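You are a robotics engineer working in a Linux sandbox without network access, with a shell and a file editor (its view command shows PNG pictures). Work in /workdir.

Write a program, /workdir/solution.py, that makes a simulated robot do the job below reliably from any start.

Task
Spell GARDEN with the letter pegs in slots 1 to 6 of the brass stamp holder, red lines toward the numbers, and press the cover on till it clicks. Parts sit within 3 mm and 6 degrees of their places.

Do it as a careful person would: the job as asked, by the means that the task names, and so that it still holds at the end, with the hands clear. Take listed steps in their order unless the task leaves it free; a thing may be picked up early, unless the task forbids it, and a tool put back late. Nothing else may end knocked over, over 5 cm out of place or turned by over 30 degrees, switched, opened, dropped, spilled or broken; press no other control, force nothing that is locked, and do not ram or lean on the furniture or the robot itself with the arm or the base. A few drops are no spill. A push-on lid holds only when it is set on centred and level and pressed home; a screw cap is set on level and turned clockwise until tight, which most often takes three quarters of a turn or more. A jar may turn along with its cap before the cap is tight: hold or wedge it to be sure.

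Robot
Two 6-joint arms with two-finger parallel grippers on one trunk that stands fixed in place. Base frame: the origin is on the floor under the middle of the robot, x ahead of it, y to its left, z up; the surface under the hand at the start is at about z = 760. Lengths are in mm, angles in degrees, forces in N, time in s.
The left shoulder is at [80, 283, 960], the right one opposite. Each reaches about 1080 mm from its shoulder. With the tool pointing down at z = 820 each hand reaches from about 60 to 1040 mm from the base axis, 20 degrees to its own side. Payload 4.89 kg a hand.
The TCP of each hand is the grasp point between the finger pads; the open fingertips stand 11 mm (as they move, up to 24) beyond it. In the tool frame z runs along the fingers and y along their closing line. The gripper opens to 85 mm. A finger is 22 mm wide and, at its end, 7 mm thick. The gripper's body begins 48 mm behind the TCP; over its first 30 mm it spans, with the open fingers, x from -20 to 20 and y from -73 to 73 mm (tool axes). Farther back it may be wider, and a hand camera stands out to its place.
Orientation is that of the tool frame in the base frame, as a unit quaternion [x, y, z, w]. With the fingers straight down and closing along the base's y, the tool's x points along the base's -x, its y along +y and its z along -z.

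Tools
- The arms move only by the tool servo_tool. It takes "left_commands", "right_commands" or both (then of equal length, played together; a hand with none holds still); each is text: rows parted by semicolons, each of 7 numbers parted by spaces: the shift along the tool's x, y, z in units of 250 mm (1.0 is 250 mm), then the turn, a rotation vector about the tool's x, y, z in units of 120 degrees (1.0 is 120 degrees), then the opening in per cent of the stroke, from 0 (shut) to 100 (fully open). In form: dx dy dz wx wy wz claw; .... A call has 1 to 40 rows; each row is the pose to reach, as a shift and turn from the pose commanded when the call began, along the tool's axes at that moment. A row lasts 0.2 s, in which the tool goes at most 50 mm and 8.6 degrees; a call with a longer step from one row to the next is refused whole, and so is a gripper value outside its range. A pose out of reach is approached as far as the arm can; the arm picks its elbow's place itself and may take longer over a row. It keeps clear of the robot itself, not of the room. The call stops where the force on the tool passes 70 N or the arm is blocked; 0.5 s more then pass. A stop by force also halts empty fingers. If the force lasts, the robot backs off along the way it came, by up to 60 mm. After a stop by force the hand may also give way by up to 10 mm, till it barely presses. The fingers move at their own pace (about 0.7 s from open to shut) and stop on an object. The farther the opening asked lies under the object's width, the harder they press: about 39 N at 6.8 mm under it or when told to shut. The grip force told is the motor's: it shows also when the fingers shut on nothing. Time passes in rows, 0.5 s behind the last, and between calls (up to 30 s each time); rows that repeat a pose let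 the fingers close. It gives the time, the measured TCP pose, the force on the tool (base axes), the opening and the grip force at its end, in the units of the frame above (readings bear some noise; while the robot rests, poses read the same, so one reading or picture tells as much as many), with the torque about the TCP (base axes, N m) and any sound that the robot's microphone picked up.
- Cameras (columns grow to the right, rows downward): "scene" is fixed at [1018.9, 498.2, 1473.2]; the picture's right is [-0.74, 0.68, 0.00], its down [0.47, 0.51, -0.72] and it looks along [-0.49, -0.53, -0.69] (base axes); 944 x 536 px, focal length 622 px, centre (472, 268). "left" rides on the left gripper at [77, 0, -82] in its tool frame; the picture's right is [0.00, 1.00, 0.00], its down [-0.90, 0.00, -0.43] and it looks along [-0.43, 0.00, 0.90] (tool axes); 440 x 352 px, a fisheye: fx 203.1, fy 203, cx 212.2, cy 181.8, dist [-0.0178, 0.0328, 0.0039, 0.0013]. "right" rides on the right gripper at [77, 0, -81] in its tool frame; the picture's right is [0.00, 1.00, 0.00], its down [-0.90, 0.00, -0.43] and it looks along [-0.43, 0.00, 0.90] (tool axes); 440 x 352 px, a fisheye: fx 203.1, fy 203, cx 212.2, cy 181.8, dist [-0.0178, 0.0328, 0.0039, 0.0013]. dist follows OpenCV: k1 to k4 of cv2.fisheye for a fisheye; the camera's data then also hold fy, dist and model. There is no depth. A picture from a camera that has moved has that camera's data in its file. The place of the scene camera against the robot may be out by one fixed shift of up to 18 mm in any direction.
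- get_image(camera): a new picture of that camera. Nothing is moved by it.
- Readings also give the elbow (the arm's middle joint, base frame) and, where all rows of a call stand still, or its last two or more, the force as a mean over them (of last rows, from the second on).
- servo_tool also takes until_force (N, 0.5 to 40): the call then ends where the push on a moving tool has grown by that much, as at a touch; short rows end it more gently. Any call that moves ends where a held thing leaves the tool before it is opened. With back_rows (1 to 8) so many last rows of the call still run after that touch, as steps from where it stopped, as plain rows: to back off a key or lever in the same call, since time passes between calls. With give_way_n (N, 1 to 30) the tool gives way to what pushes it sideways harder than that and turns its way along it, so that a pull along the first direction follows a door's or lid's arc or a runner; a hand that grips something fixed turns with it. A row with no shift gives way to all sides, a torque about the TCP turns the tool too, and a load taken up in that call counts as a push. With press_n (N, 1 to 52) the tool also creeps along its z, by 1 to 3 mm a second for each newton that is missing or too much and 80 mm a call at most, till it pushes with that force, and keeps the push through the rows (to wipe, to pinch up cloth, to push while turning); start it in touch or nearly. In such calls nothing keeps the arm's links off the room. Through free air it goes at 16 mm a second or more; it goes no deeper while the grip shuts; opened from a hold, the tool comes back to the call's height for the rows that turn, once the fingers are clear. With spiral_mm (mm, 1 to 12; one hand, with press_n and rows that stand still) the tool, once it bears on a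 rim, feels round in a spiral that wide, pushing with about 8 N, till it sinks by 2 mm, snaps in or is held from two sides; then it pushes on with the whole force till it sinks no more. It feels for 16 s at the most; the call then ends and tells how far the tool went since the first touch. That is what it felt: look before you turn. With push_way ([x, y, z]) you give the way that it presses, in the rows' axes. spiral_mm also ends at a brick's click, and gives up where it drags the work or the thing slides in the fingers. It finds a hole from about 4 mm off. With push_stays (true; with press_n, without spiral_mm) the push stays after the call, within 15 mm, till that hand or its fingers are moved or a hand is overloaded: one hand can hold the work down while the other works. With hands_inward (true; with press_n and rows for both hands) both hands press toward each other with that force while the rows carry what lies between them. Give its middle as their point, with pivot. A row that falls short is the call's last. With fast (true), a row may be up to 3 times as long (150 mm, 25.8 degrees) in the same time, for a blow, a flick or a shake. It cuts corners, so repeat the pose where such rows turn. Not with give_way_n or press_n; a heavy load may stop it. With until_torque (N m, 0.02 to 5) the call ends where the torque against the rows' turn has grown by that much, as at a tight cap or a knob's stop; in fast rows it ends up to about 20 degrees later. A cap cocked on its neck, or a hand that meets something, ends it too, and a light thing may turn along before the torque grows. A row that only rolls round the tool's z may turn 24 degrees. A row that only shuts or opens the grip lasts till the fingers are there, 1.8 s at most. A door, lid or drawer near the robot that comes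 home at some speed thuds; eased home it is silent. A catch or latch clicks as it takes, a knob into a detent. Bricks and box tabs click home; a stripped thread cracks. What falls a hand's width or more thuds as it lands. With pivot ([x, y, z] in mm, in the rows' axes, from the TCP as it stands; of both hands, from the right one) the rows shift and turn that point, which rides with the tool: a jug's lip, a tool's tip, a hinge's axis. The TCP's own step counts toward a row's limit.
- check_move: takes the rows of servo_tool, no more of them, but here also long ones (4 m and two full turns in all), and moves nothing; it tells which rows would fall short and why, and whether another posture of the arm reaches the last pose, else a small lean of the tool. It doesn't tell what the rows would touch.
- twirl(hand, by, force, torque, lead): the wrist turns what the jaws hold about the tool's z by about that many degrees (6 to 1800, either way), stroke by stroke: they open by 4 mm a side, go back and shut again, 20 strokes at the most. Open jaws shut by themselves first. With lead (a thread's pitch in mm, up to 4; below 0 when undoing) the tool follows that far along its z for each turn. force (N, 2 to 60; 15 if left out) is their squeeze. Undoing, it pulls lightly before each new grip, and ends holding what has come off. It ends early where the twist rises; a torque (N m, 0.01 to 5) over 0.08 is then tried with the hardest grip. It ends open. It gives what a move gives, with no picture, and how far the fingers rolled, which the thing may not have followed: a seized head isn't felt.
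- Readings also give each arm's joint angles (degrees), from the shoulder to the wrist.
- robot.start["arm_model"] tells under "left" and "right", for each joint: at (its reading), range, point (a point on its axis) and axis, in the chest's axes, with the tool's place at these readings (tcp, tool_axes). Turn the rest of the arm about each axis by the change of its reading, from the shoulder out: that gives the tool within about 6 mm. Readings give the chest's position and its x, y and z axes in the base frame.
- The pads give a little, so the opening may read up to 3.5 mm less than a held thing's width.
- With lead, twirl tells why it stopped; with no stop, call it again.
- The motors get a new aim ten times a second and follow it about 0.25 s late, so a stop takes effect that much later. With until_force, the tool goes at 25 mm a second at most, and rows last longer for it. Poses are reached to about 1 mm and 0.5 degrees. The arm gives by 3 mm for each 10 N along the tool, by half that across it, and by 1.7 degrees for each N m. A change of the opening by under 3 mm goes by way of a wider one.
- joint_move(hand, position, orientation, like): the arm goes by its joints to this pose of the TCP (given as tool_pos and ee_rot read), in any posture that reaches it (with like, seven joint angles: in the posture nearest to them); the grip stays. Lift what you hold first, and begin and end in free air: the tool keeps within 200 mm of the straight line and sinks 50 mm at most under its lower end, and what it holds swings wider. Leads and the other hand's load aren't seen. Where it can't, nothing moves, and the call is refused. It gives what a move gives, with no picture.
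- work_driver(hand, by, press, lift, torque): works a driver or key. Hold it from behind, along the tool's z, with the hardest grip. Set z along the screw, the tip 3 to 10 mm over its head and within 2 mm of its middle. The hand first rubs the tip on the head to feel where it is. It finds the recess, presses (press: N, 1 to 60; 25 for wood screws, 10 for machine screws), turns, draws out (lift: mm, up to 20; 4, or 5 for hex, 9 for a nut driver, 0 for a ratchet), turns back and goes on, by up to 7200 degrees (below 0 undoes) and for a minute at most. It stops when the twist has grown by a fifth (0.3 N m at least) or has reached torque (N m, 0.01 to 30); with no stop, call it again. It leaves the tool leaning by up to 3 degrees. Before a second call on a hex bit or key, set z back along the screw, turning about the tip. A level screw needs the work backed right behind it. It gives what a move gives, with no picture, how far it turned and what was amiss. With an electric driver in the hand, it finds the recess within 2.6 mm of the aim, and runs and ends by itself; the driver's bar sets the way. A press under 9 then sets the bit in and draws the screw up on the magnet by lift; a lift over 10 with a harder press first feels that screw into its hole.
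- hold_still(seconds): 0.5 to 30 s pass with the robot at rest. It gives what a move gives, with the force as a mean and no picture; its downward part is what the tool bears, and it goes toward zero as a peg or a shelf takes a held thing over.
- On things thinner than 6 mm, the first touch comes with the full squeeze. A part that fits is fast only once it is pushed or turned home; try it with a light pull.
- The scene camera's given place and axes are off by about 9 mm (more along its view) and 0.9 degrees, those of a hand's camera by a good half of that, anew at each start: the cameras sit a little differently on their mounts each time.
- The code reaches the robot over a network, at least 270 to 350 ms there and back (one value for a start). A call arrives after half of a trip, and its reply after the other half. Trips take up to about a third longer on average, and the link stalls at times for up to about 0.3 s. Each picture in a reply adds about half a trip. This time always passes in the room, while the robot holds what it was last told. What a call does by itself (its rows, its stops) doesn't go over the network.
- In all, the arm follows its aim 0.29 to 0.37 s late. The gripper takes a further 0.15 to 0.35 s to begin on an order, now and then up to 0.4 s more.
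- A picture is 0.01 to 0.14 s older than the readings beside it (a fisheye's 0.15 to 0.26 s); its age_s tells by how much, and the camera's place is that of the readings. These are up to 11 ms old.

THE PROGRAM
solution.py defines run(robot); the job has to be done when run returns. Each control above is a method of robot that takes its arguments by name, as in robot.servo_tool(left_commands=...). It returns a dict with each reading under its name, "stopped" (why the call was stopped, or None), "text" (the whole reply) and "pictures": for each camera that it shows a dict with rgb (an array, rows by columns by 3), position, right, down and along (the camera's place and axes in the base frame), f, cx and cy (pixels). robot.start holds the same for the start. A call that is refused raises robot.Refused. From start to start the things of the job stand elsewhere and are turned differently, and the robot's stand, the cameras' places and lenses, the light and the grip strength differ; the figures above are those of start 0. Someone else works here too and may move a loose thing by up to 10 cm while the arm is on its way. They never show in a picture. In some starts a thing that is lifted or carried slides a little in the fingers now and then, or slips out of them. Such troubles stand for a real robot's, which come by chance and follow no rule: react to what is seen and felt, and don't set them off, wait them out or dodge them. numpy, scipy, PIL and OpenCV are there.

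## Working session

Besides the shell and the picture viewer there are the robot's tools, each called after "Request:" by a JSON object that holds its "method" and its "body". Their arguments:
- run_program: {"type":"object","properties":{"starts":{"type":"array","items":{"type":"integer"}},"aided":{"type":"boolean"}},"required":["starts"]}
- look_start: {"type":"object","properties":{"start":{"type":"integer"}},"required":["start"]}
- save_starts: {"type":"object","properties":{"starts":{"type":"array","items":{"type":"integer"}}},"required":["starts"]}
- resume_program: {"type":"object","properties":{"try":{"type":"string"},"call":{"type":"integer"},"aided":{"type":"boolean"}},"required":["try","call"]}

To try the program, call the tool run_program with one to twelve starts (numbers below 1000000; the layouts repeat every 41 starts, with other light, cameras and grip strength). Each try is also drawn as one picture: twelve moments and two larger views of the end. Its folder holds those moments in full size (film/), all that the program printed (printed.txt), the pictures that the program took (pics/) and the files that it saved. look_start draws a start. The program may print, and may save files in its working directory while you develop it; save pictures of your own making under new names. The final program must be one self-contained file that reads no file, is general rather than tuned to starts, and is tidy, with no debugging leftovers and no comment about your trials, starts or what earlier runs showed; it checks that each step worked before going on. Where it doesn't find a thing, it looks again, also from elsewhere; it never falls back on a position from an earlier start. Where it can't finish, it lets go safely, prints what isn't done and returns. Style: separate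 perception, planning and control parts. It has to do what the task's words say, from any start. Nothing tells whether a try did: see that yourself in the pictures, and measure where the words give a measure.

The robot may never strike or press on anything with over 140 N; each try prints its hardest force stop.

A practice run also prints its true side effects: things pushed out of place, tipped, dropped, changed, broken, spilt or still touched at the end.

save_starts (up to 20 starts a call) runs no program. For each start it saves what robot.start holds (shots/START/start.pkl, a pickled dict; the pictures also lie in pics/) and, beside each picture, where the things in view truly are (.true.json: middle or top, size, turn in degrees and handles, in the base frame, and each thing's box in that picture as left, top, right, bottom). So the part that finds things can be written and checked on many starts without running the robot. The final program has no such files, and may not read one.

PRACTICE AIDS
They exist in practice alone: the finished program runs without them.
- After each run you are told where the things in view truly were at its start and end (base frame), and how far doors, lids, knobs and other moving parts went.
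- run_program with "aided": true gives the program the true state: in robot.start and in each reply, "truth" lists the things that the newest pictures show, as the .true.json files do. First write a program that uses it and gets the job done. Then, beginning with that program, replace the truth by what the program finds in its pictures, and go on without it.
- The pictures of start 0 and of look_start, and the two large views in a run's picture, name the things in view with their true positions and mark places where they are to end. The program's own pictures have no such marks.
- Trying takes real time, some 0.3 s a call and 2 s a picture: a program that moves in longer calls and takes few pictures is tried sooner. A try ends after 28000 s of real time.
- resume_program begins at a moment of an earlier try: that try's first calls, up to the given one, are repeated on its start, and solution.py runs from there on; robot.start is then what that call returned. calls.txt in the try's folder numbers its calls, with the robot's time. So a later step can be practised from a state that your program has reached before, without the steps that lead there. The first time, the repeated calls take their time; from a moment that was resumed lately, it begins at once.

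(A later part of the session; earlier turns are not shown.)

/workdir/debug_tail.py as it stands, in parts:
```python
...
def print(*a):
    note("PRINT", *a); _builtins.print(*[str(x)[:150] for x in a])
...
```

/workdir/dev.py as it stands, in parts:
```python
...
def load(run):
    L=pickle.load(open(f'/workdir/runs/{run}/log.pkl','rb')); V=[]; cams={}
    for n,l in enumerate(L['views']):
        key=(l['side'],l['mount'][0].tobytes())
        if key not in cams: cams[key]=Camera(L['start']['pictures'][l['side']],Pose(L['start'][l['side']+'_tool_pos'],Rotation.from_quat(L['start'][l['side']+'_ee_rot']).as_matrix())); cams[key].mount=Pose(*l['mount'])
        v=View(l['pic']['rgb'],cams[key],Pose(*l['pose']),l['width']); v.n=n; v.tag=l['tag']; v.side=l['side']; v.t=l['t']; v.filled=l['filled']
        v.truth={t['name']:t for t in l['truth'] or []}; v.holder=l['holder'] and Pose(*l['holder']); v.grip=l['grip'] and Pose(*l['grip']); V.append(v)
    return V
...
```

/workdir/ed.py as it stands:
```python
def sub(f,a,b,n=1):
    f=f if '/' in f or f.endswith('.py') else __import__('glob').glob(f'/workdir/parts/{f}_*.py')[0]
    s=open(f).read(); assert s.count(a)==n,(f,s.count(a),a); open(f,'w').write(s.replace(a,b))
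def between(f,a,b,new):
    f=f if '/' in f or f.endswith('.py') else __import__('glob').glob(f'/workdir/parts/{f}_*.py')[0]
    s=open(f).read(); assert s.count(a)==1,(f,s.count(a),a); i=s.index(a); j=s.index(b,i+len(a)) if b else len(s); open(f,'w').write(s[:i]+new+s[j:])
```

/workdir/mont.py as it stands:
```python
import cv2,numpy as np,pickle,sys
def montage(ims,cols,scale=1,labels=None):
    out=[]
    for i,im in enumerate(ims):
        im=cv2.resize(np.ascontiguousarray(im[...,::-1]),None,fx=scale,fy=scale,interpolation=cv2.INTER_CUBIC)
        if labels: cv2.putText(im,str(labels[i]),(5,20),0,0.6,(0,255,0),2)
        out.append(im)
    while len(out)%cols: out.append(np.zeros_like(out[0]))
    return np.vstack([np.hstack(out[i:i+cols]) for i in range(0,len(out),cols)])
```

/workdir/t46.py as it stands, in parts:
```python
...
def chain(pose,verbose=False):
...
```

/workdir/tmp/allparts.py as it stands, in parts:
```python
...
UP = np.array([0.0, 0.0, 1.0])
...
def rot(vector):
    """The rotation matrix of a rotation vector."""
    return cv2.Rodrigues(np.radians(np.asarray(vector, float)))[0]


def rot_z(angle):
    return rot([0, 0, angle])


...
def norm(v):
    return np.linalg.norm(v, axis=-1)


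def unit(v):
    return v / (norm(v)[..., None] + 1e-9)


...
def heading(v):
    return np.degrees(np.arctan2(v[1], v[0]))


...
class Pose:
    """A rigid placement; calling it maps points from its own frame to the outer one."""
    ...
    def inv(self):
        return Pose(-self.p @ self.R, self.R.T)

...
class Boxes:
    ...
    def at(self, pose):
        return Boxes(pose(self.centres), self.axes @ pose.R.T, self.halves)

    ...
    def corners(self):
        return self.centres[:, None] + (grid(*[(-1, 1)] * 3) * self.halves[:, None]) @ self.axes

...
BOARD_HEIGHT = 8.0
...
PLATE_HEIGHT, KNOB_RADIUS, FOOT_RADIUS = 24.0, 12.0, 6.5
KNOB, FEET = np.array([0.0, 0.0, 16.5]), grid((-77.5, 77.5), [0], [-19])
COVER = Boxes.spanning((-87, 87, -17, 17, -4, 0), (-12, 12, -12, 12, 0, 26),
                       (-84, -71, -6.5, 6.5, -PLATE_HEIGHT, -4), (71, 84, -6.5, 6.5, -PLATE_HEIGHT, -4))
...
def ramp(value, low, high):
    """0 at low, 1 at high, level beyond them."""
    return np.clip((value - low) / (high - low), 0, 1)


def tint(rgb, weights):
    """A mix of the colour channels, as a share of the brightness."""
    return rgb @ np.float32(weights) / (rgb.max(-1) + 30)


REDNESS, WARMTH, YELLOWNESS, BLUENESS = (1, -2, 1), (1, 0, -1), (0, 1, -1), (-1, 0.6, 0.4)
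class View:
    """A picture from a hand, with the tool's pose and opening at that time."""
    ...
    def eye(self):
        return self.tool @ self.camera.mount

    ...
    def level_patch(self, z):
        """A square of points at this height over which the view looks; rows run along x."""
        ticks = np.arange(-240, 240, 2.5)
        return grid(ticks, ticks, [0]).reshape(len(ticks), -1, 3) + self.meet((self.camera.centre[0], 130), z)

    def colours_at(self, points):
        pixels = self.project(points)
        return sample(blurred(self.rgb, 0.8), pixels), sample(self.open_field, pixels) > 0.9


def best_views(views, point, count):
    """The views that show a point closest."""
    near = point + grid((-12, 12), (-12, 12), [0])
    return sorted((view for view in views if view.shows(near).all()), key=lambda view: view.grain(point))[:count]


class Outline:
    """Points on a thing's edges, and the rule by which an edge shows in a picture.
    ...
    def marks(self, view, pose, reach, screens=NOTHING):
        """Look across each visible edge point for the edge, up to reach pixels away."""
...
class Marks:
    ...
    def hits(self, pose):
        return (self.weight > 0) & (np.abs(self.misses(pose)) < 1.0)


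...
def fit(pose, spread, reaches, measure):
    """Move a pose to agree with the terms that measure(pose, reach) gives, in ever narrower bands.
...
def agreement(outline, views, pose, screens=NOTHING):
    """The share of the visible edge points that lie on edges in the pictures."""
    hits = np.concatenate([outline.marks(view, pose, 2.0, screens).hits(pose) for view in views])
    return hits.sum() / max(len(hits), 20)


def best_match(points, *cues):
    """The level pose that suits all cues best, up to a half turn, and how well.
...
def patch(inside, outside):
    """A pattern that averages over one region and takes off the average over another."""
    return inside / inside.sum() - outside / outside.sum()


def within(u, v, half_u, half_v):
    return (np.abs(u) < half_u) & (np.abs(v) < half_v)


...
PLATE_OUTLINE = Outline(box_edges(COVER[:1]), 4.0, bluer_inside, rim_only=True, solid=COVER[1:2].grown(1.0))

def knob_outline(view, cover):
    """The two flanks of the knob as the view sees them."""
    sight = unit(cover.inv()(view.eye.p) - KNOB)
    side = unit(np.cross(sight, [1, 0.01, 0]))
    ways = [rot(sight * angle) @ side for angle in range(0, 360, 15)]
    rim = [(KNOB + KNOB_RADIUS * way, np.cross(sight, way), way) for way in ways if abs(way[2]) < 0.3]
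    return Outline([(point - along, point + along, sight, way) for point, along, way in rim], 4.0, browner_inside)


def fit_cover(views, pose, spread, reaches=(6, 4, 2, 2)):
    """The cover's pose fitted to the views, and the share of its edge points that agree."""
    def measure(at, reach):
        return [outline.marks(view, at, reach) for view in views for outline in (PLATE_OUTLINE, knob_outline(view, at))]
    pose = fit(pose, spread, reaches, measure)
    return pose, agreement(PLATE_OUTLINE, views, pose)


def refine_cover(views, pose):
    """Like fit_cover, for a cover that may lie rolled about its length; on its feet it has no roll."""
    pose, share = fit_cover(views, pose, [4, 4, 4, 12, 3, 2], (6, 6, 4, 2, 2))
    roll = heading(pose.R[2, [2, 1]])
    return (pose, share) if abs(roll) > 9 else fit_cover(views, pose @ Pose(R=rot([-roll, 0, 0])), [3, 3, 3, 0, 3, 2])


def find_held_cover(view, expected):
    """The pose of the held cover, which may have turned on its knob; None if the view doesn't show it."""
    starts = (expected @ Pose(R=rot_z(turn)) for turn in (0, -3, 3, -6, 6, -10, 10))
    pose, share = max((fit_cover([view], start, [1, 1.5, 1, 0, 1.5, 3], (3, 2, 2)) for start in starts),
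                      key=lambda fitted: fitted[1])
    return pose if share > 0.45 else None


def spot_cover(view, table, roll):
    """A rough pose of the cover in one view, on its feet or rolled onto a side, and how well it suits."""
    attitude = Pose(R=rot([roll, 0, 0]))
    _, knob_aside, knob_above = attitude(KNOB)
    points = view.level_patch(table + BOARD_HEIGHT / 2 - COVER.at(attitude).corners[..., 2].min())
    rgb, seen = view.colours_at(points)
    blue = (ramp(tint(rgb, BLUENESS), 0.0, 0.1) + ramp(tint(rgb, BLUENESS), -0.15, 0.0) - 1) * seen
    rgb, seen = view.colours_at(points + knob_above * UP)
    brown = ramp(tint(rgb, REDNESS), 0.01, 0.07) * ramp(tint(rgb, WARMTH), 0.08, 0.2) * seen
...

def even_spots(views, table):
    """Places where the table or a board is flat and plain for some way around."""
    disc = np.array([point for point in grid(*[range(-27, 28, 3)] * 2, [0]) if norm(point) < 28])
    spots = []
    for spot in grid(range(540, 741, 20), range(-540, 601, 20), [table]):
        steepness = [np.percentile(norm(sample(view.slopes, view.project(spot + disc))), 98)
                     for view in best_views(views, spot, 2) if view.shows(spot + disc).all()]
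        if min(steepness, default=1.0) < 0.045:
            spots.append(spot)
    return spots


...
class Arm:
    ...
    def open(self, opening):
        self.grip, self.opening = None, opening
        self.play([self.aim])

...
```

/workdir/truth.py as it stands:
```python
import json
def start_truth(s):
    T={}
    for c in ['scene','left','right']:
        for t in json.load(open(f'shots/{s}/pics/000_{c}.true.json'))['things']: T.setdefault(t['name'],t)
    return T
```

View /workdir/tmp/a.png

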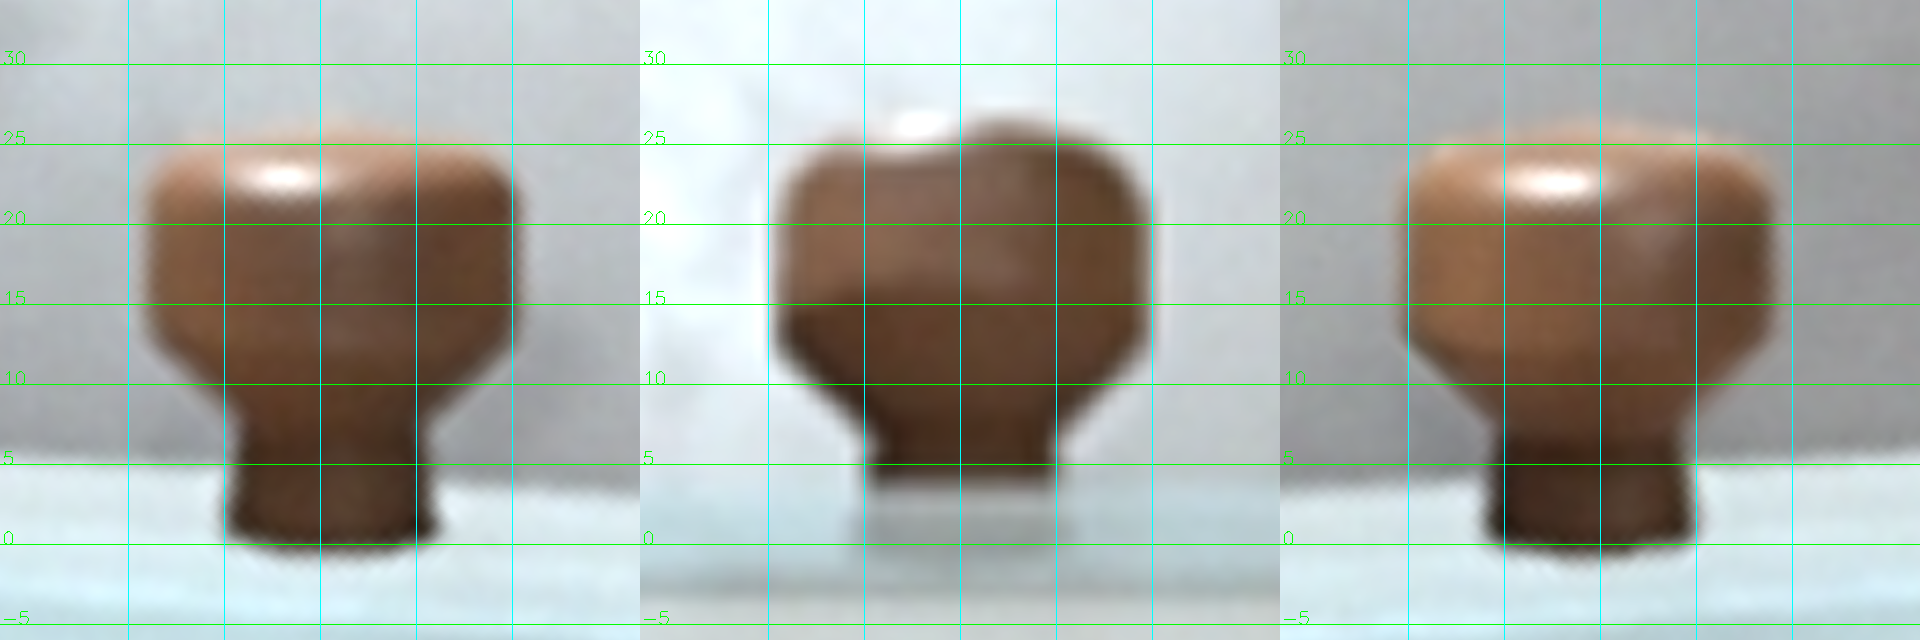

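```bash
cd /workdir && cp -r parts tmp/parts_021 && python - <<'E'
from ed import *
sub('b','''KNOB, FEET =''','''KNOB_RINGS = [(11.8, 12.5), (11.8, 22.0), (9.0, 24.8), (0.0, 26.0)]  # radius and height
KNOB, FEET =''')
between('d','def knob_outline','def even_spots','''def knob_outline(view, cover):
    """The rim of the knob's head as the view sees it."""
    sight = unit(cover.inv()(view.eye.p) - KNOB)
    side, edges = unit(np.cross(sight, [1, 0.01, 0])), []
    for way in (rot(sight * angle) @ side for angle in range(0, 360, 15)):
        if way[2] > -0.6:
            point = max((np.r_[radius * unit(way[:2]), height] for radius, height in KNOB_RINGS), key=way.dot)
            edges.append((point - np.cross(sight, way), point + np.cross(sight, way), sight, way))
    return Outline(edges, 4.0, browner_inside, solid=COVER[:1])


def fit_cover(views, pose, spread, reaches=(6, 4, 2, 2)):
    """The cover's pose fitted to the views, and the share of the plate's edge points that agree."""
    def measure(at, reach):
        return [outline.marks(view, at, reach) for view in views for outline in (PLATE_OUTLINE, knob_outline(view, at))]
    pose = fit(pose, spread, reaches, measure)
    return pose, agreement(PLATE_OUTLINE, views, pose)


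def refine_cover(views, pose):
    """Fit a cover that may lie rolled about its length, and rate it by plate and knob; on its feet it has no roll."""
    pose, share = fit_cover(views, pose, [4, 4, 4, 12, 3, 2], (6, 6, 4, 2, 2))
    roll = heading(pose.R[2, [2, 1]])
    if abs(roll) < 9:
        pose, share = fit_cover(views, pose @ Pose(R=rot([-roll, 0, 0])), [3, 3, 3, 0, 3, 2])
    knob = np.concatenate([knob_outline(view, pose).marks(view, pose, 2.0).hits(pose) for view in views])
    return pose, np.sqrt(share * knob.sum() / max(len(knob), 12))


def find_held_cover(view, expected):
    """The pose of the held cover, which may have turned on its knob; None if the view doesn't show it."""
    starts = (expected @ Pose(R=rot_z(turn)) for turn in (0, -3, 3, -6, 6, -10, 10))
    pose, share = max((fit_cover([view], start, [1, 1.5, 1, 0, 1.5, 3], (3, 2, 2)) for start in starts),
                      key=lambda fitted: fitted[1])
    return pose if share > 0.45 else None


def spot_cover(view, table, roll):
    """A rough pose of the cover in one view, on its feet or rolled onto a side, and how well it suits."""
    attitude = Pose(R=rot([roll, 0, 0]))
    _, knob_aside, knob_above = attitude(KNOB)
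    points = view.level_patch(table + BOARD_HEIGHT / 2 - COVER.at(attitude).corners[..., 2].min())
    rgb, seen = view.colours_at(points)
    blue = (ramp(tint(rgb, BLUENESS), 0.0, 0.1) + ramp(tint(rgb, BLUENESS), -0.15, 0.0) - 1) * seen
    rgb, seen = view.colours_at(points + knob_above * UP)
    brown = ramp(tint(rgb, REDNESS), 0.01, 0.07) * ramp(tint(rgb, WARMTH), 0.08, 0.2) * seen

    def plate(u, v):
        inside = within(u, v, 85, 4 if roll else 15) & (np.abs(u) > 18)
        return patch(inside, within(u, v, 97, 27) & ~within(u, v, 90, 20))

    def knob(u, v):
        away = np.hypot(u, v - knob_aside)
        return patch(away < 11, np.abs(away - 21) < 4)

    pose, score = best_match(points, (blue, plate), (brown, knob))
    return pose @ attitude, score


def cover_guesses(views, table):
    """Rough poses of the cover, from the best matches in the single views."""
    spotted = [(*spot_cover(view, table, roll), view, roll) for view in views for roll in (0, 90, -90)]
    for pose, score, view, roll in sorted(spotted, key=lambda entry: -entry[1])[:9]:
        for more in (-28, 0, 28) if roll else (0,):
            if score > 0.15:
                yield fit_cover([view], pose @ Pose(R=rot([more, 0, 0])), [8, 8, 3, 0, 0, 3])[0]


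def rated_covers(views, table, expected=None):
    starts = itertools.chain([expected] if expected else [], cover_guesses(views, table))
    fits = (refine_cover(best_views(views, start.p, 4) or views, start) for start in starts)
    return [fitted for fitted in fits if -15 < COVER.at(fitted[0]).corners[..., 2].min() - table < 40]


def find_cover(views, table, expected=None):
    """The cover's pose, if the views show it."""
    pose, rating = max(rated_covers(views, table, expected), key=lambda fitted: fitted[1], default=(None, 0.0))
    return pose if rating > 0.55 else None


''')
E
cat > t49.py <<'E'
from dev import *
def group(f):
    run,kind,n,t,vs,cams=pickle.load(open(f,'rb')); W=[]
    for rgb,side,tool,gr in vs:
        v=View.__new__(View); v.rgb=rgb.astype(np.float32); v.camera=cams[side]; v.tool=tool; v.gripper=gr; W.append(v)
    return run,kind,n,t,W
if __name__=='__main__':
  F=sorted(glob.glob('tmp/cg/*.pkl'))[int(sys.argv[1])::2]
  for f in F:
    run,kind,n,t,W=group(f); t0=time.time()
    R=rated_covers(W,760.)
    def err(p): return norm(p.p-t['centre']),abs(np.degrees(np.arccos(np.clip(p.R[2,2],-1,1)))-t['tilt'])
    ok=lambda p: err(p)[0]<7 and err(p)[1]<12
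    g=max((r for r in R if ok(r[0])),key=lambda r:r[1],default=None)
    near=max((r[1] for r in R if not ok(r[0]) and err(r[0])[0]<45),default=0); far=max((r[1] for r in R if err(r[0])[0]>=45),default=0)
    print(f[-7:-4],run,kind,n,'tilt',t['tilt'],'good %.2f'%(g[1] if g else 0),'err %.1f %.0f'%err(g[0]) if g else '','near %.2f far %.2f'%(near,far),'t %.0f'%(time.time()-t0),'BAD' if not g or g[1]<max(near,far,.6) else '',flush=True)
E
(python t49.py 0 > tmp/o1.txt 2>&1 &  sleep 3; python t49.py 1 > tmp/o2.txt 2>&1; wait); sort tmp/o1.txt tmp/o2.txt | awk '$6>5 || /BAD/ || $8<0.8 || $(NF-2)>0.45'
```

```text
002 013_start13 first 6 tilt 3 good 0.38 err 1.3 0 near 0.43 far 0.31 t 10 BAD
005 013_start36 around 46 tilt 0 good 0.99 err 2.6 0 near 0.44 far 0.50 t 4 
008 014_start11 around 29 tilt 3 good 0.00  near 0.00 far 0.46 t 4 BAD
011 014_start9 around 23 tilt 3 good 0.97 err 3.2 0 near 0.44 far 0.48 t 4 
013 015_start26 first 6 tilt 0 good 0.54 err 2.2 0 near 0.52 far 0.00 t 10 BAD
020 015_start26 around 53 tilt 0 good 0.76 err 2.4 0 near 0.41 far 0.00 t 5 
022 015_start26 around 61 tilt 6 good 0.75 err 3.2 1 near 0.43 far 0.23 t 5 
023 015_start26 exam 64 tilt 6 good 0.86 err 2.5 1 near 0.42 far 0.00 t 5 
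027 015_start29 around 32 tilt 90 good 0.83 err 1.3 0 near 0.59 far 0.00 t 5 
028 015_start29 survey 35 tilt 90 good 0.71 err 1.7 1 near 0.31 far 0.57 t 11 
031 016_start29 around 43 tilt 103 good 0.92 err 1.6 1 near 0.43 far 0.27 t 5 
032 016_start29 exam 46 tilt 103 good 0.80 err 1.9 3 near 0.33 far 0.13 t 5 
034 016_start29 around 54 tilt 124 good 0.81 err 1.5 1 near 0.41 far 0.40 t 4 
035 016_start29 survey 57 tilt 124 good 0.76 err 2.0 2 near 0.28 far 0.55 t 11 
036 016_start29 exam 131 tilt 124 good 0.91 err 1.5 1 near 0.36 far 0.36 t 4 
039 016_start34 around 37 tilt 40 good 0.93 err 1.7 2 near 0.57 far 0.00 t 5 
040 016_start34 exam 40 tilt 40 good 0.95 err 1.4 0 near 0.58 far 0.00 t 5 
044 017_start43 around 31 tilt 3 good 0.00  near 0.00 far 0.23 t 4 BAD
045 017_start43 exam 67 tilt 3 good 0.75 err 2.2 0 near 0.44 far 0.00 t 5 
046 017_start45 first 6 tilt 0 good 0.79 err 0.6 0 near 0.55 far 0.00 t 11 
048 017_start46 first 6 tilt 3 good 0.67 err 1.7 1 near 0.45 far 0.00 t 10 
049 017_start46 survey 28 tilt 3 good 0.39 err 1.0 1 near 0.38 far 0.46 t 11 BAD
050 017_start47 first 6 tilt 3 good 0.72 err 0.5 0 near 0.40 far 0.21 t 10 
053 017_start49 around 37 tilt 3 good 0.00  near 0.00 far 0.24 t 4 BAD
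055 017_start51 first 6 tilt 3 good 0.56 err 2.4 1 near 0.47 far 0.26 t 9 BAD
056 017_start51 around 53 tilt 3 good 0.00  near 0.00 far 0.43 t 4 BAD
071 019_start46 first 8 tilt 3 good 0.79 err 0.6 1 near 0.50 far 0.14 t 10 
072 019_start46 exam 63 tilt 3 good 0.69 err 1.4 0 near 0.47 far 0.00 t 5 
073 019_start46 around 67 tilt 103 good 0.82 err 1.9 1 near 0.33 far 0.00 t 5 
074 019_start46 exam 70 tilt 103 good 0.82 err 1.4 5 near 0.40 far 0.00 t 5 
078 019_start56 around 64 tilt 3 good 0.00  near 0.00 far 0.36 t 4 BAD
086 019_start59 around 27 tilt 3 good 0.00  near 0.00 far 0.34 t 4 BAD
099 020_start29 around 29 tilt 103 good 0.95 err 1.6 1 near 0.48 far 0.00 t 5 
100 020_start29 exam 32 tilt 103 good 0.77 err 1.9 3 near 0.37 far 0.00 t 5 
102 020_start29 around 40 tilt 114 good 0.93 err 2.0 2 near 0.19 far 0.12 t 4 
103 020_start29 exam 43 tilt 114 good 0.66 err 3.6 2 near 0.63 far 0.00 t 5 
104 020_start29 exam 47 tilt 116 good 0.75 err 3.5 2 near 0.60 far 0.00 t 4 
105 020_start29 around 51 tilt 61 good 0.96 err 2.5 1 near 0.58 far 0.00 t 4 
106 020_start29 exam 54 tilt 61 good 0.94 err 2.3 1 near 0.66 far 0.00 t 5 
108 020_start29 around 62 tilt 114 good 0.86 err 2.1 3 near 0.33 far 0.00 t 4 
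109 020_start29 exam 65 tilt 114 good 0.67 err 3.2 3 near 0.63 far 0.00 t 4 
110 020_start29 exam 85 tilt 103 good 0.89 err 1.6 2 near 0.40 far 0.25 t 5 
112 020_start29 around 94 tilt 111 good 0.88 err 1.9 2 near 0.37 far 0.00 t 4 
113 020_start29 exam 97 tilt 111 good 0.73 err 3.4 2 near 0.67 far 0.00 t 5 
114 020_start29 exam 101 tilt 103 good 0.80 err 1.8 5 near 0.29 far 0.00 t 5 
115 020_start29 around 105 tilt 103 good 0.91 err 2.5 1 near 0.34 far 0.00 t 5 
116 020_start29 exam 108 tilt 103 good 0.81 err 1.7 5 near 0.35 far 0.38 t 4 
119 020_start46 exam 25 tilt 3 good 0.63 err 1.8 0 near 0.40 far 0.00 t 5 
120 020_start46 around 29 tilt 96 good 0.86 err 2.1 3 near 0.70 far 0.00 t 4 
121 020_start46 exam 32 tilt 96 good 0.86 err 2.4 3 near 0.57 far 0.00 t 5 
123 020_start46 around 40 tilt 63 good 0.93 err 1.2 2 near 0.58 far 0.00 t 5 
124 020_start46 exam 43 tilt 63 good 0.86 err 1.7 2 near 0.57 far 0.00 t 5 
126 020_start46 around 51 tilt 90 good 0.81 err 3.3 2 near 0.45 far 0.00 t 4 
127 020_start46 exam 54 tilt 90 good 0.72 err 2.1 3 near 0.48 far 0.23 t 5 
130 021_start29 around 29 tilt 46 good 0.98 err 2.7 1 near 0.59 far 0.00 t 5 
131 021_start29 exam 32 tilt 46 good 0.00  near 0.52 far 0.00 t 5 BAD
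133 021_start29 around 40 tilt 63 good 0.79 err 3.2 2 near 0.47 far 0.00 t 5 
134 021_start29 exam 43 tilt 63 good 0.61 err 2.4 2 near 0.38 far 0.00 t 5 
135 021_start29 exam 46 tilt 63 good 0.63 err 2.3 2 near 0.56 far 0.00 t 5 
136 021_start29 exam 50 tilt 63 good 0.61 err 2.2 2 near 0.54 far 0.00 t 5 
138 021_start46 exam 25 tilt 3 good 0.66 err 2.1 0 near 0.43 far 0.00 t 5 
139 021_start46 around 29 tilt 3 good 0.61 err 1.9 0 near 0.37 far 0.00 t 5 
140 021_start46 survey 32 tilt 3 good 0.72 err 1.3 0 near 0.42 far 0.45 t 11 
141 021_start46 survey 43 tilt 3 good 0.59 err 1.4 0 near 0.26 far 0.55 t 12 BAD
142 021_start46 survey 54 tilt 3 good 0.67 err 1.3 0 near 0.38 far 0.20 t 10 
143 021_start46 exam 64 tilt 3 good 0.66 err 2.1 0 near 0.47 far 0.00 t 5 
144 021_start46 exam 68 tilt 3 good 0.65 err 2.4 0 near 0.43 far 0.00 t 5 
145 021_start46 around 71 tilt 3 good 0.61 err 1.6 0 near 0.35 far 0.00 t 5 
146 021_start46 exam 95 tilt 3 good 0.61 err 2.2 0 near 0.41 far 0.16 t 5 
147 021_start46 around 98 tilt 3 good 0.58 err 0.7 0 near 0.47 far 0.00 t 5 BAD
148 021_start46 around 116 tilt 3 good 0.69 err 1.4 0 near 0.47 far 0.00 t 5 
149 021_start46 exam 119 tilt 3 good 0.64 err 2.2 0 near 0.43 far 0.00 t 5 
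150 021_start46 around 123 tilt 63 good 0.74 err 1.6 1 near 0.44 far 0.30 t 4 
151 021_start46 survey 126 tilt 63 good 0.74 err 1.3 0 near 0.36 far 0.24 t 11 
152 021_start46 exam 137 tilt 63 good 0.76 err 1.5 0 near 0.51 far 0.00 t 5 
154 021_start46 around 146 tilt 103 good 0.82 err 2.3 2 near 0.32 far 0.00 t 5 
155 021_start46 exam 149 tilt 103 good 0.73 err 2.5 2 near 0.35 far 0.00 t 5 
156 021_start46 exam 153 tilt 103 good 0.81 err 2.5 2 near 0.46 far 0.00 t 5 
158 021_start46 around 162 tilt 63 good 0.87 err 1.8 2 near 0.49 far 0.00 t 5 
159 021_start46 exam 165 tilt 63 good 0.73 err 2.1 2 near 0.54 far 0.00 t 5 
```

```bash
cd /workdir; ls; wc -l parts/*; cat build.sh; cat buildf.sh
```

```text
__pycache__
build.sh
buildf.sh
crop.py
debug_tail.py
dev.py
ed.py
explib.py
faults.py
lab.py
mont.py
parts
pics
rep.py
runs
shots
solution.py
src
start0
t1.py
t10.py
t11.py
t12.py
t13.py
t14.py
t15.py
t16.py
t17.py
t18.py
t19.py
t2.py
t20.py
t21.py
t22.py
t23.py
t24.py
t25.py
t26.py
t27.py
t28.py
t29.py
t3.py
t30.py
t31.py
t32.py
t33.py
t34.py
t35.py
t36.py
t37.py
t38.py
t39.py
t4.py
t40.py
t41.py
t42.py
t43.py
t44.py
t45.py
t46.py
t47.py
t48.py
t49.py
t5.py
t6.py
t7.py
t8.py
t9.py
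tmp
truth.py
vis0.py
  155 parts/a_geometry.py
   65 parts/b_shapes.py
  271 parts/c_views.py
  187 parts/d_holder.py
  329 parts/e_pegs.py
  345 parts/f_planning.py
  106 parts/g_control.py
  484 parts/h_job.py
 1942 total
#!/bin/bash
# build.sh [final]
cd /workdir; cat parts/[a-y]_*.py > solution.py; [ "$1" = final ] || cat debug_tail.py >> solution.py; python -m py_compile solution.py && wc -l solution.py
#!/bin/bash
# buildf.sh 'python dict of faults'
cd /workdir; ./build.sh >/dev/null; python - "$1" <<'P'
import sys
open('solution.py','a').write(open('faults.py').read().replace('__FAULTS__',sys.argv[1]))
P
python -m py_compile solution.py && wc -l solution.py
```

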